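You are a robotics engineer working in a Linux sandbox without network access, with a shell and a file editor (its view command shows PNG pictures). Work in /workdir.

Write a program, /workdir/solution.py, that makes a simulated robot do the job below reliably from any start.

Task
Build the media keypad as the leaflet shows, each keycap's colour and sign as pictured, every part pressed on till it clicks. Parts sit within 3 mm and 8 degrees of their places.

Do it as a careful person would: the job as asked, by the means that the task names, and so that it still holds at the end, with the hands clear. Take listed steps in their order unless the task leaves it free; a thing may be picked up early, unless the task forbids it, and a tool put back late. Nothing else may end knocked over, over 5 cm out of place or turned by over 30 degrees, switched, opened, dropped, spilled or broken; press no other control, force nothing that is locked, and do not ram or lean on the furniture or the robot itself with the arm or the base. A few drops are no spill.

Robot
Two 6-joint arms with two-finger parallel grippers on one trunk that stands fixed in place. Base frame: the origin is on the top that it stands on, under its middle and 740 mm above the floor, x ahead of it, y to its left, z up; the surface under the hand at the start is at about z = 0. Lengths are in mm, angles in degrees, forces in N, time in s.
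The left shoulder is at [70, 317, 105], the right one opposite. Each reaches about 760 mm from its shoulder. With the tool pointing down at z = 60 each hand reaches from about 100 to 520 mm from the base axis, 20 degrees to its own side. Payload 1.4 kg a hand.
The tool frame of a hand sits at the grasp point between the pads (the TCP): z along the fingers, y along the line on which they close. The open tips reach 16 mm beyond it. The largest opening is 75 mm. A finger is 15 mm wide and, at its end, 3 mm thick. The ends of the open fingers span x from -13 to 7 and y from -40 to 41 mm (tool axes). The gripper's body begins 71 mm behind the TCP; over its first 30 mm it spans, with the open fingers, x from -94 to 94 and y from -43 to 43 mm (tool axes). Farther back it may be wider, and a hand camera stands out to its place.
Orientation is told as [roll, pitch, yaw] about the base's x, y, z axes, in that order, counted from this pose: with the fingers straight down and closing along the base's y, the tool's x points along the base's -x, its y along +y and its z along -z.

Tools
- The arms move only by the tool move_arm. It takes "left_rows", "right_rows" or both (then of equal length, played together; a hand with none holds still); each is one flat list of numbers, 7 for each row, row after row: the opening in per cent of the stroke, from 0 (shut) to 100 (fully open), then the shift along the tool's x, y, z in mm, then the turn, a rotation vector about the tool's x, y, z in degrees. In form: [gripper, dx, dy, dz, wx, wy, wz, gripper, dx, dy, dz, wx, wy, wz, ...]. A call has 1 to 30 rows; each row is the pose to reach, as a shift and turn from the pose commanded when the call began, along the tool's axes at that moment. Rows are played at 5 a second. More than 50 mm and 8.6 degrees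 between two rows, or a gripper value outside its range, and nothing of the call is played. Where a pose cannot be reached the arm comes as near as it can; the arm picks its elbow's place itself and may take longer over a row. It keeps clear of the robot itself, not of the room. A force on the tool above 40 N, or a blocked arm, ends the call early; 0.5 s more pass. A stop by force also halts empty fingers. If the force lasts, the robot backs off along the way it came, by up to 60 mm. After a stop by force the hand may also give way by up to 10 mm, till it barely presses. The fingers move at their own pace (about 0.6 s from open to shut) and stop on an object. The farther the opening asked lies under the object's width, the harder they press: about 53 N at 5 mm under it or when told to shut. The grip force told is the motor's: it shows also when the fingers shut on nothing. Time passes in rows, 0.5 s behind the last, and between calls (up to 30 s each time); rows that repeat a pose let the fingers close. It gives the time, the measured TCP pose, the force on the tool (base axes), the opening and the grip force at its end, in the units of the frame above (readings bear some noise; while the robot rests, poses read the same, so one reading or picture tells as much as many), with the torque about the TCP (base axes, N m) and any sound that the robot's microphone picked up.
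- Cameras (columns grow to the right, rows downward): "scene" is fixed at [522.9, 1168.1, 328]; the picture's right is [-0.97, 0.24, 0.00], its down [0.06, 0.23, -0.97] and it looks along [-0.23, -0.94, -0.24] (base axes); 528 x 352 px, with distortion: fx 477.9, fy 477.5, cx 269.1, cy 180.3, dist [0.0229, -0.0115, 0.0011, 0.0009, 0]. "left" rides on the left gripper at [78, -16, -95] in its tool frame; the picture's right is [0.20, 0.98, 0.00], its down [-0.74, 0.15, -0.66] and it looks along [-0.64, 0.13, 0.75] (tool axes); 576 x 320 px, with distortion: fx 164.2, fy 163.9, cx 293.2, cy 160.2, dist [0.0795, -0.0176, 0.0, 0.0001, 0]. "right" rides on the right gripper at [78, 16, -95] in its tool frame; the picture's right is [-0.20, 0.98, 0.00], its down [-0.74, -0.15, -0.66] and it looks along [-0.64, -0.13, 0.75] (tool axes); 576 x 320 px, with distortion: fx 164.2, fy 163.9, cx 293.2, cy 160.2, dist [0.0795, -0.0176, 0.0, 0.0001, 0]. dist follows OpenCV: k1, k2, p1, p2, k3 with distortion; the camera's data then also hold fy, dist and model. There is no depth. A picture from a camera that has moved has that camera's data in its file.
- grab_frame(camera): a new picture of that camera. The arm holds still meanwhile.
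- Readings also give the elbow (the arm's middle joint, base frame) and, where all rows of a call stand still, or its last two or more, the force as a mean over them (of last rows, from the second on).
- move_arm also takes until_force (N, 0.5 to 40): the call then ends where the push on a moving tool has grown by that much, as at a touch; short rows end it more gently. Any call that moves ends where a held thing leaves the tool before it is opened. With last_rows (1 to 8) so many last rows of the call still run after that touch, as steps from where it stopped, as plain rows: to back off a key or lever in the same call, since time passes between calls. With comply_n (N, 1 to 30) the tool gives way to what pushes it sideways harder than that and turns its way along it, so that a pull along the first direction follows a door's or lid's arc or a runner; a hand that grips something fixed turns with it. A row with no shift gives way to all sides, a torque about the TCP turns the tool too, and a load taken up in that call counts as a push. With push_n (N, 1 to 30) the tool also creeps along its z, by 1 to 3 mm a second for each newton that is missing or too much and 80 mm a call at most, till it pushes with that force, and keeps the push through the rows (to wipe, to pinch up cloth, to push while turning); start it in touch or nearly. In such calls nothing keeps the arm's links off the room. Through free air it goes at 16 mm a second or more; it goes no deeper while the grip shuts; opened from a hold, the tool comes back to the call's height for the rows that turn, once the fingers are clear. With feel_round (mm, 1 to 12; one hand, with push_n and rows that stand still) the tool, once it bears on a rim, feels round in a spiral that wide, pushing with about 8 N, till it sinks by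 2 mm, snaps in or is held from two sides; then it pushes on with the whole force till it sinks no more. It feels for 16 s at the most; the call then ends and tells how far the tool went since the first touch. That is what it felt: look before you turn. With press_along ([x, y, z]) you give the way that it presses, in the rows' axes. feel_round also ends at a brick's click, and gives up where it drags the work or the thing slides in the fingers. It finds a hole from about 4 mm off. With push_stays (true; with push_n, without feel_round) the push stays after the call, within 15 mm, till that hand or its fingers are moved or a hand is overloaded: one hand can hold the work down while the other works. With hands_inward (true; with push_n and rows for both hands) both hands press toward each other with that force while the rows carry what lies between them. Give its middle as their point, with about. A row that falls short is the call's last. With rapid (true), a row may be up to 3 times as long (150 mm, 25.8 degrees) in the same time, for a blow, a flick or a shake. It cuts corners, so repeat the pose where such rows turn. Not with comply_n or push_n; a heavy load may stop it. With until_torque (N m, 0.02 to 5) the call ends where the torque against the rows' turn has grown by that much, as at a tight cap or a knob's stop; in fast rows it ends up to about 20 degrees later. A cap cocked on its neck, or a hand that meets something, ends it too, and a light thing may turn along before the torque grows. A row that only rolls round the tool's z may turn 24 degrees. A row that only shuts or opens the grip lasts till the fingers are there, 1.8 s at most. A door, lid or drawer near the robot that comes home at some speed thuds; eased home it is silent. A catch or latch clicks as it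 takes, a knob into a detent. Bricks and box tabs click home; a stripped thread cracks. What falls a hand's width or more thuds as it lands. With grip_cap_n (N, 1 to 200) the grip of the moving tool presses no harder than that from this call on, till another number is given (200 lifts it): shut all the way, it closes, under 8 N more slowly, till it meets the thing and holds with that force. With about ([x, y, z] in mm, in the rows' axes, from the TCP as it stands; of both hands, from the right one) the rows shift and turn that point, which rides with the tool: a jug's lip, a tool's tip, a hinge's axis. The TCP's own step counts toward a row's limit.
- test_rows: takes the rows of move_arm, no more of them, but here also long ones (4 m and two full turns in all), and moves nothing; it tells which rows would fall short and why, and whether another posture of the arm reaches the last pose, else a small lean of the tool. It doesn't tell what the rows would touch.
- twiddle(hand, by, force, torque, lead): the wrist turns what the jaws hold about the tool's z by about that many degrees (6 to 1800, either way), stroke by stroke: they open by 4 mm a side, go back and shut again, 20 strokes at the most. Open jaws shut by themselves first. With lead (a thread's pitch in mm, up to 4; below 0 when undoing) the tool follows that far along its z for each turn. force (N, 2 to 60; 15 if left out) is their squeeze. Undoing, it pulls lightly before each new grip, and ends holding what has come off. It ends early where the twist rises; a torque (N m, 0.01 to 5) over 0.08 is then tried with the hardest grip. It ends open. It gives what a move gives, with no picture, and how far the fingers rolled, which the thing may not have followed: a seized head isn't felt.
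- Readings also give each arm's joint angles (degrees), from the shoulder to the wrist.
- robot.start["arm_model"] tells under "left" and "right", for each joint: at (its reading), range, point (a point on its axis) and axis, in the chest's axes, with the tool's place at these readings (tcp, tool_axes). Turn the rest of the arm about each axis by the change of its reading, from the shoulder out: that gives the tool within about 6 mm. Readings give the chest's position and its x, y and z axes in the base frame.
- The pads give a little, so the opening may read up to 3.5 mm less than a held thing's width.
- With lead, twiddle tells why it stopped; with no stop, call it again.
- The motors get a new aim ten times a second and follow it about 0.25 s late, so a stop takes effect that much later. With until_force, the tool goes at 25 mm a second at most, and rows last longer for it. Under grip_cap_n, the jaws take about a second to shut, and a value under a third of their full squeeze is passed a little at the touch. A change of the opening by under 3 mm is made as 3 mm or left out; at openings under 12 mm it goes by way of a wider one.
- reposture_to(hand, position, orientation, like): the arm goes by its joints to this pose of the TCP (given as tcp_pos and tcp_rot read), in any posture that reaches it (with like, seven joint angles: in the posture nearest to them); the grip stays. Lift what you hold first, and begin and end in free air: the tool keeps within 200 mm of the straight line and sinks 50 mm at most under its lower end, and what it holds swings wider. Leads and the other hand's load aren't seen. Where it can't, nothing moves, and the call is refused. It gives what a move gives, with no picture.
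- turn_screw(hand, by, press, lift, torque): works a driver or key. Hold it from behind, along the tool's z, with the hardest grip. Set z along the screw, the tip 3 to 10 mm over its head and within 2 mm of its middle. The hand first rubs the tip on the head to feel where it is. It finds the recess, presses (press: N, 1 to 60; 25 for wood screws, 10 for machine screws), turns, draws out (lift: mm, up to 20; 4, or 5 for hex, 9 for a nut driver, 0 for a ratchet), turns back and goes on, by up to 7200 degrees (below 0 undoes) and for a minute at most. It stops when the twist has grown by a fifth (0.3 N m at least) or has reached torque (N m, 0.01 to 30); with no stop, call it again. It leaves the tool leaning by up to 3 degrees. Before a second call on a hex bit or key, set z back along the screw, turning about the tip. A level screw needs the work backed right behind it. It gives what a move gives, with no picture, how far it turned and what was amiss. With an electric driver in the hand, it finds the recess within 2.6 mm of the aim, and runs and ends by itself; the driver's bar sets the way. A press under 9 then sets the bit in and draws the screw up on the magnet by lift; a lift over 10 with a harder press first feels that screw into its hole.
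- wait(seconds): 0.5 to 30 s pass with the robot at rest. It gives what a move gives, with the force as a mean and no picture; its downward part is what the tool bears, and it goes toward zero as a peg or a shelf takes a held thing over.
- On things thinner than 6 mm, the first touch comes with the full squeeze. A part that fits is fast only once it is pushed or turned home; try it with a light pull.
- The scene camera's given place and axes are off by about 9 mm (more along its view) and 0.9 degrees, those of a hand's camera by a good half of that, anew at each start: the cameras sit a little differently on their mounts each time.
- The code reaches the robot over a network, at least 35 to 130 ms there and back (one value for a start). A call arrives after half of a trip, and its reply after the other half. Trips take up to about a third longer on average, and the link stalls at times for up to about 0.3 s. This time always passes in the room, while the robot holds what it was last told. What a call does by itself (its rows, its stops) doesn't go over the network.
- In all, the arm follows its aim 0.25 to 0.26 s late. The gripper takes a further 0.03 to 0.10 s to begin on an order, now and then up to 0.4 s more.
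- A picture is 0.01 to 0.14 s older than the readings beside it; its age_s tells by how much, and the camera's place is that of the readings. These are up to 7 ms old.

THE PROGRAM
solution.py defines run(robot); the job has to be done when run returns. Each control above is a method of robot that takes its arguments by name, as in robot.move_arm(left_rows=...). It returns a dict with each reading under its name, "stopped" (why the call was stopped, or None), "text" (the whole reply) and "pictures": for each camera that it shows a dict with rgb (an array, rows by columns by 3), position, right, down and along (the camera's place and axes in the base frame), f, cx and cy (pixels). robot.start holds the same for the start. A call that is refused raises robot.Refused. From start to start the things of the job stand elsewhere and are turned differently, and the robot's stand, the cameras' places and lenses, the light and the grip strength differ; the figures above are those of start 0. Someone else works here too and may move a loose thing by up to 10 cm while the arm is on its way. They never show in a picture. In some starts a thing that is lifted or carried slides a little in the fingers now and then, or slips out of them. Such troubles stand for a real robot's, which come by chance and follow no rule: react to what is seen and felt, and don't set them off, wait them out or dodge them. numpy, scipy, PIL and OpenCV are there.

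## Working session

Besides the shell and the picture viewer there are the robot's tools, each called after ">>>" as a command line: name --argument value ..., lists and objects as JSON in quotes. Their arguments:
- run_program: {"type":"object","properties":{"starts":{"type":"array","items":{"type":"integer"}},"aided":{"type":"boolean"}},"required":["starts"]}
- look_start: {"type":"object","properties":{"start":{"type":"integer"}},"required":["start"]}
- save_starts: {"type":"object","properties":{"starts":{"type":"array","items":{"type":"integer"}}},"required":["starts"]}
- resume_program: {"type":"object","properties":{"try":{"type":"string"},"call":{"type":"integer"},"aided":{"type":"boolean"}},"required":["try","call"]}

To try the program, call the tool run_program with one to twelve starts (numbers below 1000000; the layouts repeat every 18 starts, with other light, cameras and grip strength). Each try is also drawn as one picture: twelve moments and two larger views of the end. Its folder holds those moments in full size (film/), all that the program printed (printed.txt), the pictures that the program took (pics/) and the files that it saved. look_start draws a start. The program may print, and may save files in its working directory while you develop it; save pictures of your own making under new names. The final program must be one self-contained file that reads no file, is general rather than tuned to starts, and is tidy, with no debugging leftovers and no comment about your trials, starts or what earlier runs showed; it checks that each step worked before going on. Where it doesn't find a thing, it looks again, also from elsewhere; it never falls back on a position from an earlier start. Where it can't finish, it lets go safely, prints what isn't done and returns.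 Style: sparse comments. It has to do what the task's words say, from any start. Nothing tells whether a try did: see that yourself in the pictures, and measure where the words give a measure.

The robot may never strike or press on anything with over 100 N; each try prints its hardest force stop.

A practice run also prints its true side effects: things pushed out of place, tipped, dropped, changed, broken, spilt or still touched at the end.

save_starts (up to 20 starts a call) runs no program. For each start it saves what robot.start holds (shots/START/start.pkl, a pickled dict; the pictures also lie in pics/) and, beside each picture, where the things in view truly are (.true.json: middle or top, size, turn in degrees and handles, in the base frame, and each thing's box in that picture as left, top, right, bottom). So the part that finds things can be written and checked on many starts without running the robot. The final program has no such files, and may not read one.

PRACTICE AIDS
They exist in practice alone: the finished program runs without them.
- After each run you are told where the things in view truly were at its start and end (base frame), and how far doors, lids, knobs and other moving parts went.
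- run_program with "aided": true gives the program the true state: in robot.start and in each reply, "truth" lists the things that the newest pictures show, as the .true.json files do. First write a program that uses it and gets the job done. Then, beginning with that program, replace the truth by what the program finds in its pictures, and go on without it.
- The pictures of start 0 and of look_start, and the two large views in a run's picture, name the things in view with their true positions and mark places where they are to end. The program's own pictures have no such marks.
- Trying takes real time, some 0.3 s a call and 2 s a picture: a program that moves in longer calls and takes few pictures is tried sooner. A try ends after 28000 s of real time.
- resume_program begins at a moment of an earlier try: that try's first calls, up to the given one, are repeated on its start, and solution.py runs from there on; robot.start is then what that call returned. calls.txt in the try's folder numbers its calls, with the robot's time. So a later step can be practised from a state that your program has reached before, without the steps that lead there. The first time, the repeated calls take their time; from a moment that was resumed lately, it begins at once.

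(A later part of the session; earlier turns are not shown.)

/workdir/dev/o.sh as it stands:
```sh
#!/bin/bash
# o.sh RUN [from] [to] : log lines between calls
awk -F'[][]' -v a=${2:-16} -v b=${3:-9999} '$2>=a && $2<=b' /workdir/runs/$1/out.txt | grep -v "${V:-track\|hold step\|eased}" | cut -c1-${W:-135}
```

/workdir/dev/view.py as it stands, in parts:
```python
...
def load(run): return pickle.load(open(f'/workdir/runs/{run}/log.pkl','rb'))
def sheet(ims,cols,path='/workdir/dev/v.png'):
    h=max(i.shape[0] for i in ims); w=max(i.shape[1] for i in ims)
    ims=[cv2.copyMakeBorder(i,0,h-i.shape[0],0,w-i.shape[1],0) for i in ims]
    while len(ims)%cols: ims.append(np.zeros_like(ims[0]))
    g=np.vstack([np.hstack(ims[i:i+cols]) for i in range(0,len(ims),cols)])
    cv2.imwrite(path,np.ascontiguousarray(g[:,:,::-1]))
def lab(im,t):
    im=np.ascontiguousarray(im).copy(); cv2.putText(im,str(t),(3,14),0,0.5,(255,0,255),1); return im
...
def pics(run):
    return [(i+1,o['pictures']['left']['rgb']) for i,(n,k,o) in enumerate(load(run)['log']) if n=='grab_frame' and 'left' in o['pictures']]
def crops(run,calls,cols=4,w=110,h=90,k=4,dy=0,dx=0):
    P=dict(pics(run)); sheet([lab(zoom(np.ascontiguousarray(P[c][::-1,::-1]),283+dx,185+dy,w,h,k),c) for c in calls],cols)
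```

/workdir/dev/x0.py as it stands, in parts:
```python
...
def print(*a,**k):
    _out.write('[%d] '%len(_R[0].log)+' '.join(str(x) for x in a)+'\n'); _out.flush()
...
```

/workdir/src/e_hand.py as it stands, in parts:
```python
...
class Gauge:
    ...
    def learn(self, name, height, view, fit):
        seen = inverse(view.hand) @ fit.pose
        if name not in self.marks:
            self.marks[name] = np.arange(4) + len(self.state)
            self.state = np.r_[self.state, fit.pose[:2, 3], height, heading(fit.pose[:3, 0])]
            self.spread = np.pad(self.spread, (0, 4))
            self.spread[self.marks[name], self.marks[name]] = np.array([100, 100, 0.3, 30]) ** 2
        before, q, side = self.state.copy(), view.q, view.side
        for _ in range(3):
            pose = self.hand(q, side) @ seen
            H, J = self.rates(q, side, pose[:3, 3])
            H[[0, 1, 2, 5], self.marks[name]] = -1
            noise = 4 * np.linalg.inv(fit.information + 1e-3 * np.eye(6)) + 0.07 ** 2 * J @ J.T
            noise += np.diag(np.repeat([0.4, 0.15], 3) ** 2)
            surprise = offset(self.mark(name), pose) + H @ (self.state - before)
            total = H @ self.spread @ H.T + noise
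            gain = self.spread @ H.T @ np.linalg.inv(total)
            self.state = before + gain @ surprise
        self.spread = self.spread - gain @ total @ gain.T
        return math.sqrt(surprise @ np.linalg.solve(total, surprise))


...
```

>>> run_program --starts '[127,128,130,133,135,136,140,143]' --aided true

```text
start 127: the program ran to its end; ended at 934 s after 531 calls; force stops 0; side effects: none; picture: runs/024_start127/film.png
truly, at the start (base frame, mm): keypad case middle [388.0, 297.0, 14.0], turned 105.0 degrees; key switch middle [597.0, 411.0, 8.0], turned 98.0 degrees; key switch middle [552.0, 433.0, 8.0], turned -30.0 degrees; key switch middle [582.0, 460.0, 8.0], turned 105.0 degrees; key switch middle [558.0, 572.0, 14.0], turned -144.0 degrees; key switch middle [501.0, 374.0, 8.0], turned -177.0 degrees; key switch middle [480.0, 515.0, 14.0], turned -144.0 degrees; blue keycap middle [192.0, 200.0, 9.0], turned -119.0 degrees; green keycap middle [257.0, 219.0, 9.0], turned -119.0 degrees; purple keycap middle [169.0, 158.0, 9.0], turned -119.0 degrees; yellow keycap middle [211.0, 135.0, 9.0], turned -119.0 degrees; red keycap middle [215.0, 242.0, 9.0], turned -119.0 degrees; white keycap middle [234.0, 177.0, 9.0], turned -119.0 degrees; display module middle [406.0, 448.0, 10.0], turned 93.0 degrees; switch holder middle [512.0, 509.0, 6.0], turned -144.0 degrees; keycap tray middle [202.0, 167.0, 5.0], turned -119.0 degrees
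truly, at the end (base frame, mm): keypad case middle [387.0, 297.0, 14.0], turned 103.0 degrees; key switch middle [374.0, 270.0, 19.0], turned 13.0 degrees; key switch middle [408.0, 297.0, 22.0], turned 56.0 degrees; key switch middle [369.0, 289.0, 19.0], turned 13.0 degrees; key switch middle [411.0, 279.0, 19.0], turned 13.0 degrees; key switch middle [378.0, 252.0, 19.0], turned -167.0 degrees; key switch middle [415.0, 260.0, 19.0], turned 13.0 degrees; blue keycap middle [192.0, 200.0, 9.0], turned -119.0 degrees; green keycap middle [257.0, 219.0, 9.0], turned -119.0 degrees; purple keycap middle [169.0, 158.0, 9.0], turned -119.0 degrees; yellow keycap middle [211.0, 135.0, 9.0], turned -119.0 degrees; red keycap middle [215.0, 242.0, 9.0], turned -119.0 degrees; white keycap middle [234.0, 177.0, 9.0], turned -119.0 degrees; display module middle [406.0, 448.0, 10.0], turned 93.0 degrees; copper knob middle [166.0, 102.0, 12.0], turned -119.0 degrees; keypad leaflet middle [527.0, 92.0, 133.0], turned -121.0 degrees

start 128: the program ran to its end; ended at 1342 s after 902 calls; force stops 0; side effects: none; picture: runs/024_start128/film.png
truly, at the start (base frame, mm): keypad case middle [306.0, 279.0, 14.0], turned -62.0 degrees; key switch middle [593.0, 529.0, 10.0], turned 90.0 degrees; key switch middle [552.0, 367.0, 8.0], turned -100.0 degrees; key switch middle [646.0, 482.0, 8.0], turned 175.0 degrees; key switch middle [522.0, 588.0, 8.0], turned -16.0 degrees; key switch middle [466.0, 549.0, 8.0], turned -47.0 degrees; key switch middle [377.0, 445.0, 8.0], turned 166.0 degrees; blue keycap middle [160.0, 180.0, 9.0], turned -139.0 degrees; green keycap middle [228.0, 176.0, 9.0], turned -139.0 degrees; purple keycap middle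 [124.0, 149.0, 9.0], turned -139.0 degrees; yellow keycap middle [155.0, 113.0, 9.0], turned -139.0 degrees; red keycap middle [196.0, 212.0, 9.0], turned -139.0 degrees; white keycap middle [191.0, 144.0, 9.0], turned -139.0 degrees; display module middle [425.0, 495.0, 6.0], turned 136.0 degrees; switch holder middle [495.0, 467.0, 6.0], turned -135.0 degrees; keypad leaflet middle [458.0, 100.0, 133.0], turned -126.0 degrees
truly, at the end (base frame, mm): keypad case middle [306.0, 279.0, 14.0], turned -62.0 degrees; key switch middle [270.0, 307.0, 19.0], turned -152.0 degrees; yellow keycap middle [270.0, 307.0, 28.0], turned -63.0 degrees; red keycap middle [279.0, 290.0, 28.0], turned -62.0 degrees; white keycap middle [287.0, 273.0, 28.0], turned -62.0 degrees; display module middle [334.0, 459.0, 6.0], turned 119.0 degrees; copper knob middle [102.0, 98.0, 12.0], turned -139.0 degrees; switch holder middle [495.0, 467.0, 6.0], turned -135.0 degrees; keycap tray middle [158.0, 146.0, 5.0], turned -139.0 degrees; keypad leaflet middle [458.0, 100.0, 133.0], turned -126.0 degrees; yellow polishing cloth middle [766.0, 380.0, 18.0], its own corners [[804.0, 313.0, 1.0], [874.0, 362.0, 7.0], [690.0, 423.0, 1.0], [671.0, 297.0, 1.0]], 29% lying open

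start 130: the program ran to its end; ended at 1142 s after 726 calls; force stops 1, the hardest at 40 N; side effects: none; picture: runs/024_start130/film.png
truly, at the start (base frame, mm): keypad case middle [433.0, 318.0, 14.0], turned -57.0 degrees; key switch middle [658.0, 478.0, 8.0], turned -139.0 degrees; key switch middle [640.0, 510.0, 8.0], turned -58.0 degrees; key switch middle [609.0, 444.0, 8.0], turned -111.0 degrees; key switch middle [564.0, 588.0, 14.0], turned -134.0 degrees; key switch middle [482.0, 390.0, 8.0], turned 12.0 degrees; key switch middle [548.0, 425.0, 8.0], turned -75.0 degrees; blue keycap middle [211.0, 234.0, 9.0], turned -129.0 degrees; green keycap middle [278.0, 241.0, 9.0], turned -129.0 degrees; purple keycap middle [181.0, 197.0, 9.0], turned -129.0 degrees; yellow keycap middle [218.0, 166.0, 9.0], turned -129.0 degrees; red keycap middle [241.0, 271.0, 9.0], turned -129.0 degrees; white keycap middle [248.0, 203.0, 9.0], turned -129.0 degrees; display module middle [429.0, 501.0, 10.0], turned -72.0 degrees; copper knob middle [167.0, 143.0, 12.0], turned -129.0 degrees; keycap tray middle [214.0, 200.0, 5.0], turned -129.0 degrees
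truly, at the end (base frame, mm): keypad case middle [432.0, 318.0, 14.0], turned -56.0 degrees; key switch middle [392.0, 342.0, 19.0], turned 124.0 degrees; key switch middle [414.0, 311.0, 19.0], turned 124.0 degrees; key switch middle [435.0, 348.0, 19.0], turned -145.0 degrees; key switch middle [445.0, 332.0, 19.0], turned 35.0 degrees; key switch middle [424.0, 363.0, 19.0], turned -146.0 degrees; key switch middle [403.0, 326.0, 19.0], turned -146.0 degrees; blue keycap middle [424.0, 363.0, 28.0], turned -56.0 degrees; green keycap middle [435.0, 348.0, 28.0], turned -55.0 degrees; purple keycap middle [445.0, 332.0, 28.0], turned -56.0 degrees; yellow keycap middle [392.0, 342.0, 28.0], turned -56.0 degrees; red keycap middle [403.0, 326.0, 28.0], turned -56.0 degrees; white keycap middle [414.0, 311.0, 28.0], turned -146.0 degrees; display module middle [470.0, 298.0, 20.0], turned -55.0 degrees; copper knob middle [437.0, 275.0, 25.0], turned -54.0 degrees; keypad leaflet middle [552.0, 135.0, 133.0], turned -137.0 degrees

start 133: the program ran to its end; ended at 1809 s after 901 calls; force stops 0; side effects: kp switch1 is still touched; picture: runs/024_start133/film.png
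truly, at the start (base frame, mm): keypad case middle [315.0, 311.0, 14.0], turned 165.0 degrees; key switch middle [569.0, 380.0, 8.0], turned 13.0 degrees; key switch middle [524.0, 406.0, 8.0], turned -82.0 degrees; key switch middle [589.0, 439.0, 8.0], turned 79.0 degrees; key switch middle [530.0, 536.0, 14.0], turned -135.0 degrees; key switch middle [558.0, 572.0, 8.0], turned 30.0 degrees; key switch middle [516.0, 594.0, 8.0], turned 93.0 degrees; blue keycap middle [175.0, 174.0, 9.0], turned -147.0 degrees; green keycap middle [241.0, 159.0, 9.0], turned -147.0 degrees; purple keycap middle [135.0, 147.0, 9.0], turned -147.0 degrees; yellow keycap middle [161.0, 107.0, 9.0], turned -147.0 degrees; red keycap middle [215.0, 200.0, 9.0], turned -147.0 degrees; white keycap middle [201.0, 133.0, 9.0], turned -147.0 degrees; display module middle [381.0, 437.0, 10.0], turned 178.0 degrees; copper knob middle [106.0, 100.0, 12.0], turned -147.0 degrees; switch holder middle [495.0, 467.0, 6.0], turned -135.0 degrees
truly, at the end (base frame, mm): keypad case middle [335.0, 307.0, 14.0], turned 171.0 degrees; key switch middle [336.0, 288.0, 19.0], turned -99.0 degrees; key switch middle [336.0, 288.0, 36.0], turned -100.0 degrees; key switch middle [373.0, 282.0, 19.0], turned 170.0 degrees; key switch middle [530.0, 536.0, 14.0], turned -135.0 degrees; key switch middle [590.0, 647.0, 8.0], turned 30.0 degrees; key switch middle [354.0, 285.0, 20.0], turned 171.0 degrees; blue keycap middle [175.0, 174.0, 9.0], turned -147.0 degrees; green keycap middle [241.0, 159.0, 9.0], turned -147.0 degrees; purple keycap middle [135.0, 147.0, 9.0], turned -147.0 degrees; yellow keycap middle [161.0, 107.0, 9.0], turned -147.0 degrees; red keycap middle [215.0, 200.0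, 9.0], turned -147.0 degrees; white keycap middle [201.0, 133.0, 9.0], turned -147.0 degrees; display module middle [381.0, 437.0, 10.0], turned 179.0 degrees; copper knob middle [106.0, 100.0, 12.0], turned -147.0 degrees; keycap tray middle [168.0, 140.0, 5.0], turned -147.0 degrees

start 135: the program ran to its end; ended at 1136 s after 749 calls; force stops 0; side effects: none; picture: runs/024_start135/film.png
truly, at the start (base frame, mm): keypad case middle [353.0, 360.0, 14.0], turned 129.0 degrees; key switch middle [586.0, 518.0, 8.0], turned -116.0 degrees; key switch middle [604.0, 433.0, 8.0], turned -32.0 degrees; key switch middle [625.0, 500.0, 8.0], turned -107.0 degrees; key switch middle [469.0, 406.0, 8.0], turned -109.0 degrees; key switch middle [496.0, 382.0, 8.0], turned 135.0 degrees; key switch middle [421.0, 451.0, 8.0], turned 86.0 degrees; blue keycap middle [206.0, 215.0, 9.0], turned -129.0 degrees; green keycap middle [274.0, 222.0, 9.0], turned -129.0 degrees; purple keycap middle [176.0, 178.0, 9.0], turned -129.0 degrees; yellow keycap middle [213.0, 148.0, 9.0], turned -129.0 degrees; red keycap middle [237.0, 252.0, 9.0], turned -129.0 degrees; white keycap middle [244.0, 185.0, 9.0], turned -129.0 degrees; display module middle [500.0, 497.0, 14.0], turned -121.0 degrees; copper knob middle [163.0, 124.0, 12.0], turned -129.0 degrees; keycap tray middle [210.0, 181.0, 5.0], turned -129.0 degrees
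truly, at the end (base frame, mm): keypad case middle [352.0, 357.0, 14.0], turned 126.0 degrees; key switch middle [380.0, 350.0, 19.0], turned -144.0 degrees; key switch middle [392.0, 334.0, 19.0], turned -144.0 degrees; key switch middle [369.0, 365.0, 19.0], turned -144.0 degrees; key switch middle [339.0, 343.0, 19.0], turned 126.0 degrees; blue keycap middle [361.0, 312.0, 28.0], turned 126.0 degrees; green keycap middle [350.0, 327.0, 28.0], turned 125.0 degrees; purple keycap middle [339.0, 343.0, 28.0], turned 126.0 degrees; yellow keycap middle [392.0, 334.0, 28.0], turned 126.0 degrees; red keycap middle [380.0, 350.0, 28.0], turned 126.0 degrees; white keycap middle [369.0, 365.0, 28.0], turned 125.0 degrees; display module middle [313.0, 376.0, 20.0], turned 126.0 degrees; copper knob middle [346.0, 400.0, 25.0], turned -95.0 degrees; switch holder middle [537.0, 560.0, 6.0], turned -121.0 degrees; keycap tray middle [210.0, 181.0, 5.0], turned -129.0 degrees; keypad leaflet middle [524.0, 124.0, 133.0], turned -128.0 degrees

start 136: the program ran to its end; ended at 1007 s after 650 calls; force stops 0; side effects: none; picture: runs/024_start136/film.png
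truly, at the start (base frame, mm): keypad case middle [310.0, 305.0, 14.0], turned 58.0 degrees; key switch middle [523.0, 409.0, 9.0], turned 115.0 degrees; key switch middle [576.0, 416.0, 8.0], turned -81.0 degrees; key switch middle [496.0, 434.0, 14.0], turned -135.0 degrees; key switch middle [530.0, 536.0, 14.0], turned -135.0 degrees; key switch middle [383.0, 450.0, 8.0], turned -150.0 degrees; key switch middle [430.0, 362.0, 8.0], turned -105.0 degrees; blue keycap middle [177.0, 176.0, 9.0], turned -130.0 degrees; green keycap middle [245.0, 181.0, 9.0], turned -130.0 degrees; purple keycap middle [146.0, 139.0, 9.0], turned -130.0 degrees; yellow keycap middle [182.0, 108.0, 9.0], turned -130.0 degrees; red keycap middle [208.0, 213.0, 9.0], turned -130.0 degrees; white keycap middle [214.0, 145.0, 9.0], turned -130.0 degrees; display module middle [579.0, 544.0, 9.0], turned 72.0 degrees; copper knob middle [132.0, 86.0, 12.0], turned -130.0 degrees; keypad leaflet middle [462.0, 0.0, 133.0], turned -137.0 degrees
truly, at the end (base frame, mm): keypad case middle [309.0, 305.0, 14.0], turned 57.0 degrees; key switch middle [302.0, 260.0, 19.0], turned 147.0 degrees; key switch middle [312.0, 276.0, 19.0], turned -32.0 degrees; key switch middle [323.0, 292.0, 19.0], turned -122.0 degrees; blue keycap middle [270.0, 280.0, 28.0], turned 58.0 degrees; green keycap middle [280.0, 296.0, 28.0], turned 57.0 degrees; purple keycap middle [291.0, 312.0, 28.0], turned 57.0 degrees; yellow keycap middle [302.0, 260.0, 28.0], turned 59.0 degrees; red keycap middle [312.0, 276.0, 28.0], turned 57.0 degrees; white keycap middle [323.0, 292.0, 28.0], turned 57.0 degrees; display module middle [313.0, 348.0, 20.0], turned 56.0 degrees; copper knob middle [346.0,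 327.0, 25.0], turned -104.0 degrees; switch holder middle [468.0, 453.0, 6.0], turned -126.0 degrees; keycap tray middle [180.0, 142.0, 5.0], turned -130.0 degrees; keypad leaflet middle [462.0, 0.0, 133.0], turned -137.0 degrees; yellow polishing cloth middle [766.0, 380.0, 18.0], its own corners [[804.0, 313.0, 1.0], [874.0, 362.0, 7.0], [690.0, 423.0, 1.0], [671.0, 297.0, 1.0]], 29% lying open

start 140: the program ran to its end; ended at 1191 s after 901 calls; force stops 0; side effects: kp switch4 is still touched; picture: runs/024_start140/film.png
truly, at the start (base frame, mm): keypad case middle [341.0, 358.0, 14.0], turned -37.0 degrees; key switch middle [644.0, 429.0, 8.0], turned 112.0 degrees; key switch middle [605.0, 461.0, 8.0], turned 2.0 degrees; key switch middle [532.0, 470.0, 14.0], turned -135.0 degrees; key switch middle [461.0, 518.0, 8.0], turned 39.0 degrees; key switch middle [498.0, 561.0, 8.0], turned -95.0 degrees; key switch middle [511.0, 388.0, 8.0], turned 44.0 degrees; blue keycap middle [172.0, 225.0, 9.0], turned -132.0 degrees; green keycap middle [240.0, 228.0, 9.0], turned -132.0 degrees; purple keycap middle [140.0, 189.0, 9.0], turned -132.0 degrees; yellow keycap middle [176.0, 157.0, 9.0], turned -132.0 degrees; red keycap middle [205.0, 260.0, 9.0], turned -132.0 degrees; white keycap middle [208.0, 192.0, 9.0], turned -132.0 degrees; display module middle [568.0, 634.0, 6.0], turned 131.0 degrees; copper knob middle [124.0, 136.0, 12.0], turned -132.0 degrees; keycap tray middle [174.0, 191.0, 5.0], turned -132.0 degrees
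truly, at the end (base frame, mm): keypad case middle [378.0, 326.0, 14.0], turned -12.0 degrees; key switch middle [644.0, 429.0, 8.0], turned 112.0 degrees; key switch middle [333.0, 316.0, 19.0], turned -102.0 degrees; key switch middle [360.0, 349.0, 19.0], turned 78.0 degrees; key switch middle [378.0, 345.0, 19.0], turned -102.0 degrees; key switch middle [331.0, 315.0, 36.0], turned -102.0 degrees; key switch middle [341.0, 353.0, 19.0], turned 78.0 degrees; blue keycap middle [172.0, 225.0, 9.0], turned -132.0 degrees; green keycap middle [240.0, 228.0, 9.0], turned -132.0 degrees; purple keycap middle [140.0, 189.0, 9.0], turned -132.0 degrees; yellow keycap middle [176.0, 157.0, 9.0], turned -132.0 degrees; red keycap middle [205.0, 260.0, 9.0], turned -132.0 degrees; white keycap middle [208.0, 192.0, 9.0], turned -132.0 degrees; display module middle [568.0, 634.0, 6.0], turned 131.0 degrees; copper knob middle [124.0, 136.0, 12.0], turned -132.0 degrees; keycap tray middle [174.0, 191.0, 5.0], turned -132.0 degrees

start 143: the program ran to its end; ended at 907 s after 602 calls; force stops 0; side effects: none; picture: runs/024_start143/film.png
truly, at the start (base frame, mm): keypad case middle [367.0, 319.0, 14.0], turned -87.0 degrees; key switch middle [621.0, 452.0, 8.0], turned -111.0 degrees; key switch middle [673.0, 498.0, 8.0], turned 43.0 degrees; key switch middle [617.0, 497.0, 8.0], turned -39.0 degrees; key switch middle [544.0, 611.0, 8.0], turned 108.0 degrees; key switch middle [467.0, 531.0, 8.0], turned 169.0 degrees; key switch middle [533.0, 422.0, 9.0], turned 132.0 degrees; blue keycap middle [175.0, 209.0, 9.0], turned -133.0 degrees; green keycap middle [243.0, 211.0, 9.0], turned -133.0 degrees; purple keycap middle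 [143.0, 174.0, 9.0], turned -133.0 degrees; yellow keycap middle [178.0, 141.0, 9.0], turned -133.0 degrees; red keycap middle [208.0, 244.0, 9.0], turned -133.0 degrees; white keycap middle [211.0, 176.0, 9.0], turned -133.0 degrees; display module middle [449.0, 421.0, 9.0], turned -125.0 degrees; copper knob middle [126.0, 121.0, 12.0], turned -133.0 degrees; keycap tray middle [177.0, 175.0, 5.0], turned -133.0 degrees
truly, at the end (base frame, mm): keypad case middle [368.0, 320.0, 14.0], turned -87.0 degrees; key switch middle [347.0, 361.0, 19.0], turned -87.0 degrees; key switch middle [349.0, 323.0, 19.0], turned 93.0 degrees; key switch middle [348.0, 342.0, 19.0], turned -177.0 degrees; key switch middle [387.0, 325.0, 19.0], turned -177.0 degrees; key switch middle [384.0, 363.0, 19.0], turned -177.0 degrees; key switch middle [385.0, 344.0, 19.0], turned 92.0 degrees; blue keycap middle [384.0, 363.0, 28.0], turned -87.0 degrees; green keycap middle [385.0, 344.0, 28.0], turned -88.0 degrees; purple keycap middle [387.0, 325.0, 28.0], turned -86.0 degrees; yellow keycap middle [347.0, 361.0, 28.0], turned -87.0 degrees; red keycap middle [348.0, 342.0, 28.0], turned -87.0 degrees; white keycap middle [349.0, 323.0, 28.0], turned -86.0 degrees; display module middle [390.0, 283.0, 19.0], turned -87.0 degrees; copper knob middle [350.0, 281.0, 25.0], turned 43.0 degrees; keycap tray middle [177.0, 175.0, 5.0], turned -133.0 degrees
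```

```bash
cd /workdir; dev/o.sh 024_start127 200 999 | tail -n 95
```

```text
[204]   put down at [306 472] tilt hand 21 part 0
[207]   feel 1.9 F9
[213]   examine [307.1 473.8 8.1] y36 t0 m0.69 fl(0, False) lean0 moved 2.2 key sw[321 462 8] y123 t0;
[213]   grasp c0.5 p0 sk0 o25 cov28 drop 5.4 r303
[216]   feel 0.8 F6
[227]      settled part [-0.3 -0.9 8.1] t0 F-0
[228]      sink part [-0.3 -0.7 5.3] t1 F6
[229]      wiggled part [0.6 -1.7 4.7] t2 F8
[234]      settled part [0.2 -0.9 9.3] t0 F-0
[235]      sink part [0.8 0.6 3.8] t1 F4
[240]      settled tip [-0.5 -1.5 4.7] F0
[241]      sink tip [0.2 -0.5 0.1] F4
[241]   feel -0.3 F4
[242]    !! None snap F [-0.2 -1.4 14.1] w 0.0
[242]      push 20 tip [0.3 -0.8 -2.5] F14
[245] == switch 4 t 433 cpu 104
[261]   examine [466.5 528.3 14.0] y37 t1 m0.71 fl(12.0, True) lean0 moved 3.5 key sw[480 515 14] y-144 t0;
[261]   grasp c2.3 p0 sk0 o25 cov14 drop 0.5 r465
[265]   feel 1.1 F7
[282]      settled part [-0.6 -1.1 9.2] t0 F2
[283]      sink part [0.4 0.5 1.2] t1 F4
[293]      unsettled tip [-0.3 -0.6 3.4] F-0
[294]      sink tip [-0.0 0.1 0.9] F4
[294]   feel 0.4 F4
[295]    !! None snap F [0.3 -1.6 13.6] w 0.0
[295]      push 20 tip [0.7 -1.3 -2.0] F14
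[298] == switch 5 t 516 cpu 117
[318]   examine [544.0 585.0 14.0] y37 t0 m0.78 fl(12.0, True) lean0 moved 1.5 key sw[558 572 14] y-144 t0;
[322]   examine [543.6 586.0 14.0] y37 t0 m0.57 fl(12.0, True) lean0 moved 1.1 key sw[558 572 14] y-144 t0;
[322]   grasp c17.5 p28 sk0 o25 cov1 drop 0.5 r564
[325]   feel 1.4 F4
[330]   put down at [305 506] tilt hand 27 part 0
[333]   feel 2.7 F5
[339]   examine [311.1 510.1 8.2] y38 t1 m0.70 fl(0, False) lean0 moved 7.4 key sw[325 499 8] y-142 t0;
[339]   grasp c0.5 p0 sk0 o25 cov28 drop 5.4 r329
[343]   feel 1.4 F6
[358]      settled part [-0.2 -0.7 8.8] t0 F1
[359]      sink part [0.1 -0.2 6.0] t1 F6
[360]      wiggled part [0.7 -0.6 5.6] t2 F9
[367]      settled part [-0.3 -0.6 8.4] t1 F1
[368]      sink part [-0.1 -0.3 6.1] t1 F4
[369]      wiggled part [0.5 -0.8 5.7] t2 F9
[376]      settled part [0.4 -1.0 9.8] t0 F-1
[377]      sink part [0.3 -2.0 6.1] t1 F4
[378]      wiggled part [0.9 -2.7 5.5] t2 F8
[386]      settled part [-1.2 -0.6 9.1] t0 F-1
[387]      sink part [-0.7 -0.3 6.0] t1 F4
[388]      wiggled part [0.5 -1.2 5.3] t2 F8
[394]      settled part [-0.6 -1.7 8.5] t1 F-0
[395]      sink part [-0.6 -2.0 6.3] t1 F4
[396]      wiggled part [0.6 -2.9 5.6] t2 F7
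[403]      settled part [0.1 -0.2 8.3] t0 F-0
[404]      sink part [0.5 -0.2 6.0] t0 F5
[405]      wiggled part [1.1 -0.8 5.7] t2 F8
[410]      settled part [1.9 -0.5 9.8] t1 F0
[411]      sink part [1.6 0.0 6.0] t1 F6
[412]      wiggled part [1.8 -0.4 5.6] t1 F8
[423]      unsettled part [-2.3 -0.8 9.0] t1 F0
[424]      sink part [-2.0 -0.8 6.0] t1 F6
[425]      wiggled part [-1.2 -1.4 5.7] t2 F8
[426]   put down at [350 165] tilt hand 0 part 1
[430]   feel -0.7 F5
[436]   examine [349.6 164.0 8.2] y66 t0 m0.79 fl(0, False) lean0 moved 1.0 key sw[357 154 8] y152 t0;
[436]   grasp c0.5 p0 sk0 o25 cov28 drop 5.5 r319
[440]   feel 0.0 F7
[461]      unsettled part [-0.3 -0.9 8.1] t1 F0
[462]      sink part [-0.1 0.5 1.0] t1 F5
[469]      settled tip [-0.8 -0.4 4.2] F-1
[470]      sink tip [-0.9 -1.5 1.2] F3
[471]      sink tip [-0.1 -1.9 0.9] F4
[471]   feel 0.6 F4
[472]    !! None snap F [-0.6 -1.4 13.7] w 0.0
[472]      push 20 tip [0.4 -2.1 -2.1] F14
[475] == switch 6 t 809 cpu 174
[530] Stopped: no switch is to be seen.
[531] Not fitted: switch 6, blue keycap, green keycap, purple keycap, yellow keycap, red keycap, white keycap, display, knob
```

```bash
cd /workdir; dev/o.sh 024_start127 16 204
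```

```text
[23] found tray [194 174 64]
[23] survey {'case': '[378 309 107]', 'holder': '[498 522 -141]', 'tray': '[194 174 64]', 'leaflet': '[533 113 -119]'} [('kno', '[162 1
[23] == switch 1 t 45 cpu 23
[26]   examine [491.0 388.1 8.3] y4 t1 m0.77 fl(0, False) lean0 moved 4.5 key sw[501 374 8] y-177 t0;
[26]   grasp c0.5 p0 sk0 o25 cov28 drop 5.6 r439
[31]   feel 0.3 F8
[49]      settled part [0.0 -0.7 9.3] t1 F-0
[50]      sink part [0.1 1.3 1.6] t1 F4
[57]      settled tip [-0.0 0.1 3.7] F-0
[58]      sink tip [0.2 -0.1 0.5] F4
[58]   feel 0.1 F4
[59]    !! None snap F [-1.1 -0.9 13.2] w 0.0
[59]      push 20 tip [1.2 -0.7 -2.8] F13
[62] == switch 2 t 108 cpu 27
[66]   examine [542.2 447.2 8.6] y-26 t0 m0.74 fl(0, False) lean0 moved 3.5 key sw[552 433 8] y-30 t0;
[66]   grasp c1.1 p14 sk0 o25 cov22 drop 4.6 r504
[70]   feel 1.0 F4
[84]      settled part [-0.5 -0.8 8.3] t1 F-0
[85]      sink part [0.8 0.5 2.3] t1 F4
[91]      settled tip [-0.7 -0.2 4.3] F0
[92]      sink tip [-0.6 0.0 3.4] F5
[92]   feel 3.1 F5
[93]      push 20 tip [-0.3 -0.3 1.5] F15
[94]      push 30 tip [0.7 0.8 -0.9] F26
[96] switch 2: it did not go home; trying again
[101]   examine None key sw[375 280 25] y128 t79;
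[104]   examine None key sw[375 280 25] y128 t79;
[106]   examine None key sw[375 280 25] y128 t79;
[108] found tray [197 173 63]
[108] switch 2: it is not where it was; trying again
[111]   examine None 
[114]   examine [356.9 251.0 19.0] y18 t3 m0.28 fl(16.8, True) lean0 moved 100.3 
[117]   examine None key sw[379 252 19] y-167 t0;
[120]   examine None key sw[379 252 19] y-167 t0;
[122] found tray [195 173 62]
[122] switch 2: it is not where it was; trying again
[125]   examine [581.7 424.5 8.3] y10 t2 m0.74 fl(0, False) lean0 moved 7.2 key sw[597 411 8] y98 t0;
[125]   grasp c8.8 p21 sk0 o25 cov18 drop 3.9 r536
[129]   feel 0.3 F7
[137]   put down at [306 472] tilt hand 21 part 2
[140]   feel 1.0 F10
[146]   examine [305.2 473.6 8.3] y37 t1 m0.68 fl(0, False) lean0 moved 1.7 key sw[319 463 8] y122 t0;
[146]   grasp c0.6 p0 sk0 o25 cov28 drop 5.5 r302
[150]   feel 0.5 F4
[167]      unsettled part [-0.3 -0.6 14.0] t3 F7
[168]      wiggled part [-4.2 -5.1 5.2] t2 F3
[174]      settled part [-0.5 -1.2 7.8] t0 F-0
[175]      sink part [0.2 1.3 -0.0] t2 F4
[180]      settled tip [-0.3 -1.1 3.9] F-0
[181]      sink tip [0.4 -0.3 -0.4] F3
[182]      sink tip [0.3 -0.2 -0.6] F4
[182]   feel -0.9 F4
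[183]    !! None snap F [-0.1 -1.1 14.0] w 0.0
[183]      push 20 tip [1.0 -1.2 -3.1] F14
[186] == switch 3 t 347 cpu 94
[190]   examine [570.2 475.7 8.3] y16 t0 m0.73 fl(0, False) lean0 moved 6.0 key sw[582 460 8] y105 t0;
[190]   grasp c7.8 p21 sk0 o25 cov19 drop 4.1 r539
[196]   feel 1.1 F7
[204]   put down at [306 472] tilt hand 21 part 0
```

```bash
cd /workdir; for r in 127 128 130 133 135 136 140 143; do echo "--- $r"; grep -h "trying again\|Stopped\|LIMIT\|Error" runs/024_start$r/out.txt | cut -c1-70 | sed 's/; trying again//' | tr '\n' '|'; echo; done
```

```text
--- 127
[96] switch 2: it did not go home|[108] switch 2: it is not where it was|[122] switch 2: it is not where it was|[530] Stopped: no switch is to be seen.|
--- 128
[28] switch 1: it is not where it was|[619] display: it is not where it was|[631] display: it is not where it was|[902] LIMIT|
--- 130
[138] switch 3: the fingers shut on nothing|[145] switch 3: the arm was stopped|[313] switch 5: it is not where it was|[653] display: no way to grasp it|[666] display: it is not where it was|
--- 133
[36] switch 1: the fingers shut on nothing|[66] switch 1: the fingers shut on nothing|[91] switch 1: no way to grasp it|[113] switch 1: no way to grasp it|[198] switch 2: it is not where it was|[216] switch 2: the fingers shut on nothing|[239] switch 2: the fingers shut on nothing|[266] switch 2: the fingers shut on nothing|[281] switch 2: the fingers shut on nothing|[317] switch 2: the fingers shut on nothing|[374] switch 2: it did not go home|[382] switch 2: it is not where it was|[405] switch 2: no way to grasp it|[481] switch 3: the fingers shut on nothing|[494] switch 3: the fingers shut on nothing|[509] switch 3: the fingers shut on nothing|[530] switch 3: the fingers shut on nothing|[551] switch 3: the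 fingers shut on nothing|[570] switch 3: the fingers shut on nothing|[586] switch 3: the fingers shut on nothing|[901] LIMIT|
--- 135
[507] white keycap: no way to grasp it|[543] white keycap: it is not where it was|[599] display: it is not where it was|
--- 136
[205] switch 5: it is not where it was|[561] display: a finger met something|
--- 140
[25] switch 1: a finger met something|[195] switch 4: it did not go home|[206] switch 4: it is not where it was|[228] switch 4: a finger met something|[901] LIMIT|
--- 143
[513] display: it is not where it was|
```

```bash
cd /workdir; V=xxx dev/o.sh 024_start127 70 96; cd dev; python - <<'E'
import view as V
P=dict(V.pics('024_start127')); print([c for c in P if 60<c<125])
V.crops('024_start127',[c for c in P if 70<c<121][:12],cols=4,w=130,h=100,k=3,dy=10)
E
cat calls.py; python calls.py 024_start127 84 96
```

```text
[70]   feel 1.0 F4
[74]    hold step [1.9 0.3 -0.5] [-0.0 0.2 0.2] at [6.3 0.2 14.7] mis 13 w 14.4 sure True
[78]    track case [-0.7 -1.3 0.0 -0.7] mis 5
[80]    track case [-0.1 -0.1 -0.3 -0.0] mis 5
[80]    hold step [-0.1 -0.4 0.0] [-0.0 -0.1 0.3] at [6.2 -0.2 14.8] mis 16 w 14.4 sure True
[84]      settled part [-0.5 -0.8 8.3] t1 F-0
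[85]      sink part [0.8 0.5 2.3] t1 F4
[86]      eased part [0.7 0.7 2.6] t1 F-0
[91]      settled tip [-0.7 -0.2 4.3] F0
[92]      sink tip [-0.6 0.0 3.4] F5
[92]   feel 3.1 F5
[93]      push 20 tip [-0.3 -0.3 1.5] F15
[94]      push 30 tip [0.7 0.8 -0.9] F26
[96]      eased tip [-1.3 -0.0 3.2] F2
[96] switch 2: it did not go home; trying again
[66, 74, 78, 80, 101, 104, 106, 108, 111, 114, 117, 120, 122]
import sys; import view as V, numpy as np
np.set_printoptions(precision=1,suppress=True,linewidth=200)
L=V.load(sys.argv[1])['log']
for c in range(int(sys.argv[2]),int(sys.argv[3])+1):
    n,k,o=L[c-1]
    if n!='move_arm': print(c,n); continue
    r=np.array(k['left_rows']).reshape(-1,7)
    print(c,len(r),r[-1],{a:b for a,b in k.items() if a!='left_rows'} or '','pos',o['left_tcp_pos'],'q',np.array(o['left_joint angles'])[[0,1,3,4,5,6]],'F',o.get('left_mean force') or o['left_force'],o.get('stopped') or '',o.get('heard') or '')
84 1 [ 0.  -0.9  1.6 -1.7 -0.5 -0.3  0.3]  pos [372.5, 268.8, 41.6] q [  4.1   8.8 113.3  50.3  73.7 -65.2] F [0.3, 0.4, -0.5]  
85 7 [ 0.   7.5 -4.9 16.4  3.3  1.5 -1. ]  pos [371.2, 270.1, 35.4] q [  4.   10.  113.3  50.3  73.9 -65.1] F [-2.02, 0.42, 3.56]  
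86 3 [ 0.  -1.3 -0.1 -4.4  0.   0.   0. ]  pos [371.0, 269.6, 35.7] q [  4.1  10.  113.2  50.4  73.9 -65.1] F [-2.24, 0.11, -0.28]  
87 3 [28.5  0.   0.   0.   0.   0.   0. ]  pos [370.0, 269.2, 35.8] q [  4.2  10.2 113.   50.9  73.7 -65. ] F [-1.84, 0.44, 0.67]  
88 4 [ 28.5  -5.7   0.1 -18.1  -0.7  -0.3   0.2]  pos [369.9, 268.9, 45.5] q [  4.2   9.9 111.   53.7  73.7 -65. ] F [-0.16, -0.03, -1.18]  
89 3 [0. 0. 0. 0. 0. 0. 0.]  pos [370.8, 268.8, 45.6] q [  4.2   9.9 110.9  53.5  73.8 -65. ] F [0.06, 0.39, -0.32]  
90 3 [ 0.   0.4 -2.   5.1 -0.8 14.2 -0.5]  pos [370.0, 267.4, 47.6] q [ 11.   13.9 106.1  58.1  86.5 -58.6] F [-2.5, 1.1, -0.8]  
91 1 [ 0.   1.4  2.6  1.9 -0.1  0.4  0. ]  pos [370.3, 268.2, 46.3] q [ 11.   14.5 105.7  58.5  86.7 -58.6] F [-2.8, 0.2, 0.0]  
92 6 [ 0.   2.1 -3.3 11.4  1.9  0.9 -0.1]  pos [370.1, 268.0, 45.3] q [ 11.   15.  105.5  58.7  86.8 -58.6] F [-2.04, -0.16, 5.39]  
93 7 [0. 0. 0. 0. 0. 0. 0.] {'push_n': 20} pos [370.1, 268.0, 43.2] q [ 11.8  15.2 105.8  58.2  88.2 -58. ] F [-0.91, -2.29, 15.13]  
94 7 [0. 0. 0. 0. 0. 0. 0.] {'push_n': 30} pos [368.6, 268.4, 40.6] q [ 12.2  14.8 107.1  57.   88.9 -57.7] F [-2.12, -3.89, 25.55]  
95 3 [  0.   -0.8   0.4 -29.9   0.    0.    0. ]  pos [370.0, 268.0, 43.6] q [ 12.   14.7 106.4  57.6  88.6 -57.8] F [-2.47, -2.16, 11.06]  
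96 3 [  0.   -0.6   0.2 -13.1   0.    0.    0. ]  pos [370.3, 268.2, 44.8] q [ 11.6  15.2 105.5  58.7  87.9 -58. ] F [-2.56, -0.87, 2.3]  
```

View /workdir/dev/v.png

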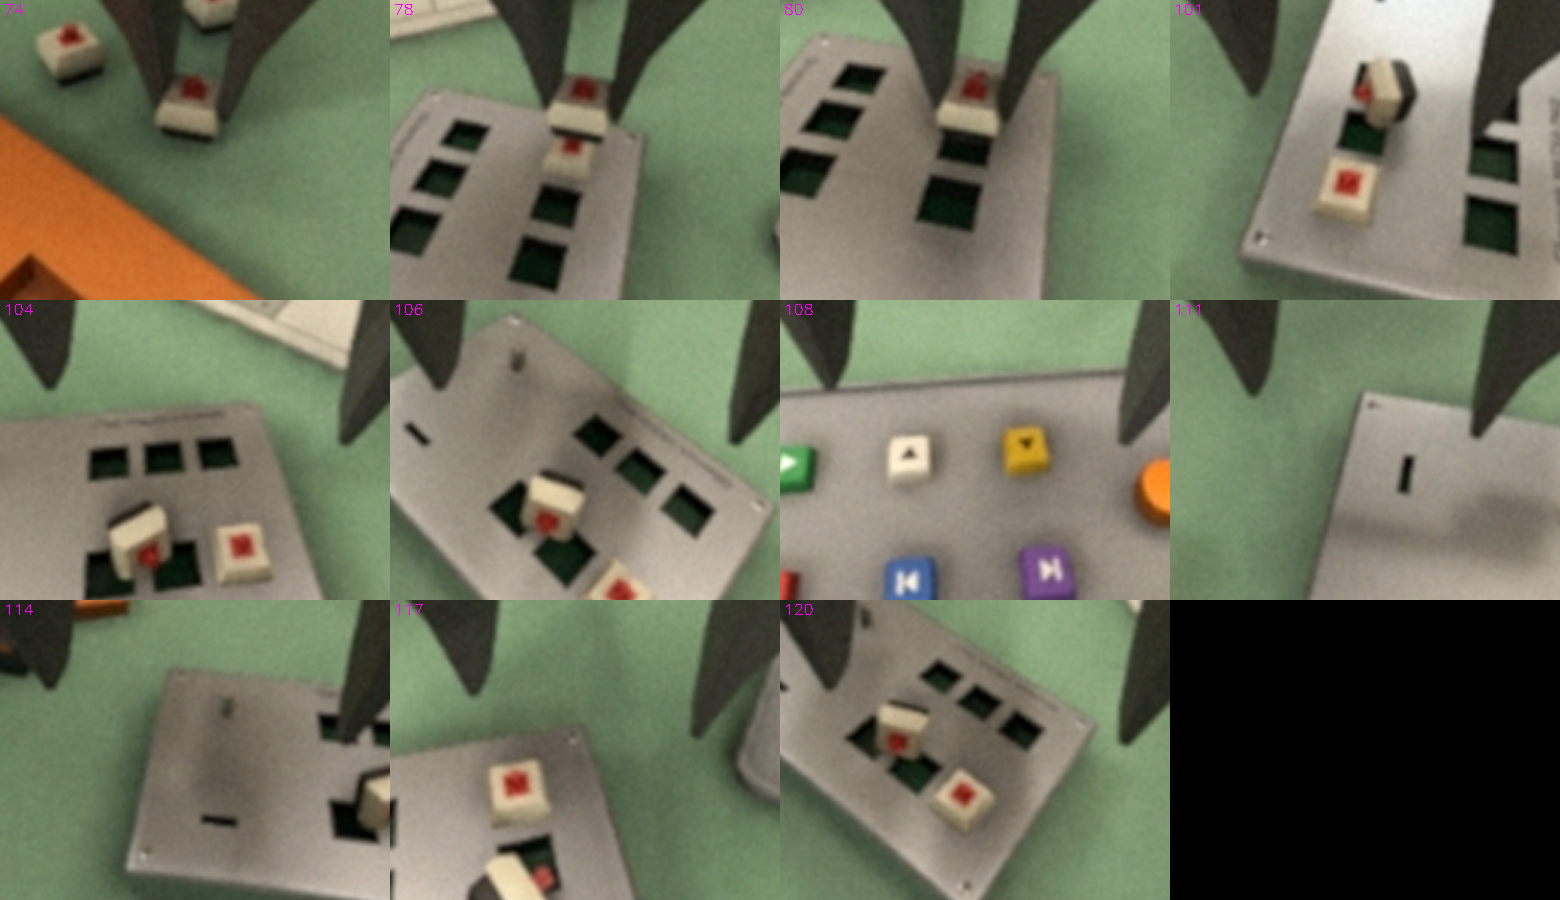

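```bash
cd /workdir; V='track\|eased' dev/o.sh 024_start133 16 130;  V='track\|eased' dev/o.sh 024_start133 198 240
```

```text
[16] found tray [148 137 33]
[16] survey {'case': '[295 310 166]', 'holder': '[488 468 -135]', 'tray': '[148 137 33]', 'leaflet': '[455 98 -150]'} [('kno', '[84 98]
[16] == switch 1 t 39 cpu 27
[18]   examine [496.3 399.9 7.6] y8 t2 m0.60 fl(0, False) lean0 moved 5.8 
[21]   examine None 
[24]   examine [499.1 398.5 7.8] y6 t1 m0.65 fl(0, False) lean0 moved 3.2 
[27]   grasp c14.4 p14 sk27 o27 cov18 drop 3.8 r451
[32]   feel None F1
[36] switch 1: the fingers shut on nothing; trying again
[41]   examine [548.2 369.3 7.7] y14 t1 m0.59 fl(0, False) lean0 moved 9.8 
[45]   examine [532.7 370.9 7.7] y17 t0 m0.38 fl(0, False) lean0 moved 15.5 key sw[569 380 8] y13 t0;
[49]   examine [533.2 371.1 7.9] y100 t0 m0.36 fl(0, False) lean0 moved 0.5 
[49]   grasp c1.6 p7 sk0 o25 cov28 drop 4.3 r479
[58]   feel None F0
[66] switch 1: the fingers shut on nothing; trying again
[70]   examine [495.5 579.8 1.1] y94 t2 m0.56 fl(0, False) lean1 moved 10.9 
[73]   examine [488.4 581.2 7.5] y94 t2 m0.41 fl(0, False) lean0 moved 9.6 key sw[516 594 8] y93 t0;
[76]   examine [493.9 594.7 7.7] y93 t1 m0.64 fl(0, False) lean0 moved 14.6 
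[80]   examine [482.0 597.2 7.8] y94 t2 m0.43 fl(0, False) lean0 moved 12.2 key sw[516 594 8] y93 t0;
[84]   examine [491.4 596.8 7.8] y5 t0 m0.64 fl(0, False) lean0 moved 9.4 
[88]   examine [493.7 594.9 7.9] y5 t1 m0.65 fl(0, False) lean0 moved 3.0 key sw[516 594 8] y93 t0;
[91] found holder [456 447 -134]
[91] switch 1: no way to grasp it; trying again
[94]   examine [500.9 532.4 6.2] y44 t5 m0.55 fl(12.0, True) lean1 moved 14.6 key sw[530 536 14] y-135 t0;
[96]   examine [498.9 523.3 13.5] y45 t2 m0.41 fl(12.0, True) lean0 moved 11.9 
[99]   examine [515.2 527.1 13.6] y48 t0 m0.46 fl(12.0, True) lean0 moved 16.7 
[103]   examine None key sw[530 536 14] y-135 t0;
[106]   examine [505.9 522.4 13.4] y44 t4 m0.51 fl(12.0, True) lean0 moved 10.4 key sw[530 536 14] y-135 t0;
[110]   examine [515.7 525.4 13.4] y45 t1 m0.49 fl(12.0, True) lean0 moved 10.3 
[113] found holder [474 467 -134]
[113] switch 1: no way to grasp it; trying again
[116]   examine [566.2 426.3 1.6] y79 t8 m0.50 fl(0, False) lean1 moved 18.3 
[121]   examine [565.2 436.9 7.9] y80 t1 m0.73 fl(0, False) lean0 moved 12.3 
[125]   examine [566.0 442.3 7.9] y79 t1 m0.66 fl(0, False) lean0 moved 5.4 key sw[589 439 8] y79 t0;
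[125]   grasp c1.0 p-14 sk0 o25 cov32 drop 3.6 r524
[130]   feel -17.7 F3
[198] found holder [460 450 -134]
[198] switch 2: it is not where it was; trying again
[200]   examine [491.5 399.1 7.6] y12 t3 m0.60 fl(0, False) lean0 moved 3.2 
[203]   examine [493.9 406.6 7.8] y12 t2 m0.63 fl(0, False) lean0 moved 7.9 
[203]   grasp c10.6 p0 sk14 o28 cov18 drop 5.3 r448
[208]   feel -0.7 F7
[216] switch 2: the fingers shut on nothing; trying again
[220]   examine [484.9 584.0 2.4] y2 t6 m0.55 fl(0, False) lean1 moved 9.2 
[223]   examine [492.8 596.0 7.7] y95 t0 m0.62 fl(0, False) lean0 moved 15.4 
[227]   examine [495.0 594.8 7.8] y4 t1 m0.69 fl(0, False) lean0 moved 2.5 key sw[516 594 8] y93 t0;
[227]   grasp c1.5 p-14 sk0 o25 cov32 drop 3.5 r524
[231]   feel None F0
[239] switch 2: the fingers shut on nothing; trying again
```

```bash
cd /workdir; V='eased' dev/o.sh 024_start133 317 470 | head -70
```

```text
[317] switch 2: the fingers shut on nothing; trying again
[322]    track holder FAILED
[322]   examine [495.6 581.0 0.0] y94 t3 m0.63 fl(0, False) lean1 moved 10.8 
[324]    track holder [1.3 -8.9 0.0 -3.4] mis 6
[324]   examine [487.4 580.7 7.4] y4 t2 m0.37 fl(0, False) lean0 moved 11.0 key sw[516 594 8] y93 t0;
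[327]    track holder FAILED
[327]   examine [492.4 594.1 7.8] y4 t1 m0.65 fl(0, False) lean0 moved 14.3 
[331]    track holder FAILED
[331]   examine [484.3 595.4 7.7] y4 t2 m0.50 fl(0, False) lean0 moved 8.2 key sw[516 594 8] y93 t0;
[335]    track holder FAILED
[335]   examine [489.5 597.2 7.5] y7 t0 m0.57 fl(0, False) lean0 moved 5.5 
[335]   grasp c4.9 p-14 sk0 o25 cov33 drop 3.3 r521
[344]   feel -17.1 F4
[352]    hold step [-4.6 -0.2 -1.2] [0.0 0.0 -0.2] at [-8.7 4.5 20.0] mis 29 w 14.1 sure True
[355]    track case [-0.0 -0.1 0.9 -0.2] mis 6
[357]    track case [-0.7 -0.3 -1.0 0.0] mis 6
[357]    hold step [0.5 -0.2 0.2] [-0.0 0.0 -0.1] at [-8.2 4.3 20.1] mis 22 w 14.1 sure True
[361]      settled part [-0.7 -0.2 8.5] t1 F-1
[362]      sink part [0.8 0.0 3.1] t2 F4
[368]      settled tip [-1.5 0.3 4.3] F-1
[369]      sink tip [-1.6 0.3 2.0] F4
[369]   feel 1.5 F4
[370]      push 20 tip [-2.0 0.3 0.0] F14
[371]      push 30 tip [-0.2 0.6 -2.5] F26
[374] switch 2: it did not go home; trying again
[378]   examine None key sw[333 287 23] y165 t31;
[380]   examine None key sw[333 287 23] y165 t31;
[382] found tray [148 139 34]
[382] switch 2: it is not where it was; trying again
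[385]    track holder [-0.2 -0.3 0.0 -0.1] mis 6
[385]   examine [488.9 406.2 7.8] y11 t2 m0.52 fl(0, False) lean0 moved 6.7 
[389]    track holder FAILED
[389]   examine [488.0 411.5 7.7] y15 t3 m0.50 fl(0, False) lean0 moved 5.4 
[392]    track holder [1.6 -0.8 0.0 -1.8] mis 7
[392]   examine [491.4 398.8 7.7] y9 t2 m0.59 fl(0, False) lean0 moved 13.2 
[395]    track holder [-6.6 1.5 0.0 2.3] mis 7
[395]   examine [505.2 528.5 6.4] y45 t3 m0.59 fl(12.0, True) lean1 moved 130.5 
[398]    track holder [0.1 0.0 0.0 0.1] mis 7
[398]   examine [503.2 523.8 13.5] y44 t2 m0.46 fl(12.0, True) lean0 moved 8.7 
[402]    track holder [12.0 2.2 0.0 0.6] mis 7
[402]   examine [516.4 525.5 13.5] y46 t0 m0.51 fl(12.0, True) lean0 moved 13.4 
[405] found holder [475 467 -134]
[405] switch 2: no way to grasp it; trying again
[408]   examine [549.8 369.7 7.6] y15 t1 m0.59 fl(0, False) lean0 moved 14.2 
[412]   examine [548.8 371.5 7.9] y14 t1 m0.66 fl(0, False) lean0 moved 2.1 key sw[569 380 8] y13 t0;
[412]   grasp c0.9 p-14 sk0 o25 cov32 drop 3.9 r493
[417]   feel -16.0 F3
[425]    hold step [-1.4 -0.5 -0.4] [-0.1 0.0 0.0] at [-4.3 0.2 19.2] mis 11 w 14.1 sure True
[429]    track case [0.2 0.0 1.2 0.1] mis 6
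[431]    track case [0.1 0.7 -0.7 0.0] mis 6
[431]    hold step [-0.5 0.3 -0.1] [0.2 0.0 -0.3] at [-4.8 0.5 19.1] mis 24 w 14.1 sure True
[439]      unsettled part [-8.4 -1.4 8.3] t2 F-0
[440]      sink part [-7.6 -0.9 4.6] t1 F3
[441]      sink part [-7.6 -0.8 4.6] t1 F4
[442]      wiggled part [-7.5 -0.4 4.3] t2 F6
[445]    track case [0.7 -2.1 0.5 5.0] mis 12
[445]    hold step [-0.5 0.2 -0.1] [0.1 0.0 -0.2] at [-4.1 0.3 18.1] mis 17 w 14.1 sure True
[448]      settled part [-1.1 -0.6 8.5] t1 F-2
[449]      sink part [-0.3 -0.7 4.4] t1 F3
[450]      sink part [-0.5 -0.6 4.2] t1 F6
[451]      wiggled part [0.2 -0.4 0.1] t1 F5
[458]      settled tip [0.0 -0.3 3.6] F-1
[459]      sink tip [1.1 -0.2 0.3] F4
[459]   feel -0.2 F4
[460]    !! None snap F [-0.5 -0.7 13.4] w 0.0
[460]      push 20 tip [0.8 -0.2 -2.6] F13
[463] == switch 3 t 1078 cpu 454
[466]    track holder [0.3 2.7 0.0 0.1] mis 7
[466]   examine [495.2 408.1 7.8] y11 t2 m0.65 fl(0, False) lean0 moved 15.2 key sw[520 405 8] y-79 t0;
[470]    track holder [-5.0 -0.3 0.0 -0.3] mis 7
```

```bash
cd /workdir; for r in 133 127 140 130; do V=xxx W=100 dev/o.sh 024_start$r 0 23 | grep "learn\|found" | tr '\n' '|' | sed 's/learn //g; s/surprise/s/g'; echo; done; cd dev; cat fits.py; python fits.py 024_start133 holder 0 16 2
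```

```text
[2] found case [321 317 169]|[2] case mis 5 s 1.8|[4] case mis 7 s 1.8|[6] case mis 7 s 2.0|[8] case mis 7 s 1.4|[10] found holder [508 484 44]|[10] holder mis 6 s 6.1|[12] holder mis 8 s 33.7|[14] holder mis 7 s 26.4|[16] found tray [148 137 33]|
[2] found case [393 290 111]|[2] case mis 6 s 2.0|[4] case mis 6 s 2.1|[6] case mis 5 s 1.5|[8] case mis 7 s 2.9|[10] found holder [500 526 39]|[10] holder mis 6 s 2.7|[12] holder mis 5 s 2.0|[14] holder mis 5 s 2.2|[23] found tray [194 174 64]|
[2] found case [340 361 -39]|[2] case mis 5 s 0.2|[4] case mis 6 s 1.7|[6] case mis 6 s 1.8|[8] case mis 5 s 2.3|[10] found holder [530 505 45]|[10] holder mis 4 s 4.1|[12] holder mis 5 s 2.1|[14] holder mis 5 s 1.7|[16] found tray [174 185 49]|
[2] found case [422 318 -57]|[2] case mis 15 s 2.2|[4] case mis 13 s 1.0|[6] case mis 17 s 2.5|[8] case mis 17 s 2.8|[10] found holder [545 530 46]|[10] holder mis 10 s 5.0|[12] holder mis 9 s 3.4|[14] holder mis 9 s 3.0|[19] found tray [233 204 51]|
import sys; import view as V, cv2, numpy as np
D=V.load(sys.argv[1]); tag=sys.argv[2]; a,b=int(sys.argv[3]),int(sys.argv[4]); k=int(sys.argv[5]) if len(sys.argv)>5 else 3
N=[n for n in D['notes'] if n[1]=='fit' and n[2]==tag and a<=n[0]<=b]
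ims=[V.lab(cv2.resize(n[3],None,fx=k,fy=k,interpolation=cv2.INTER_NEAREST),n[0]) for n in N]
V.sheet(ims,max(1,1600//max(i.shape[1] for i in ims)))
```

```bash
cd /workdir/dev; python - <<'E'
import view as V,cv2
P=dict(V.pics('024_start133')); D=V.load('024_start133')
V.sheet([V.lab(cv2.resize(P[c][::-1,::-1],(528,293)),c) for c in P if c<17]+[cv2.resize(D['start']['pictures']['scene']['rgb'],(440,293))],3)
E
```

```text
(no output)
```

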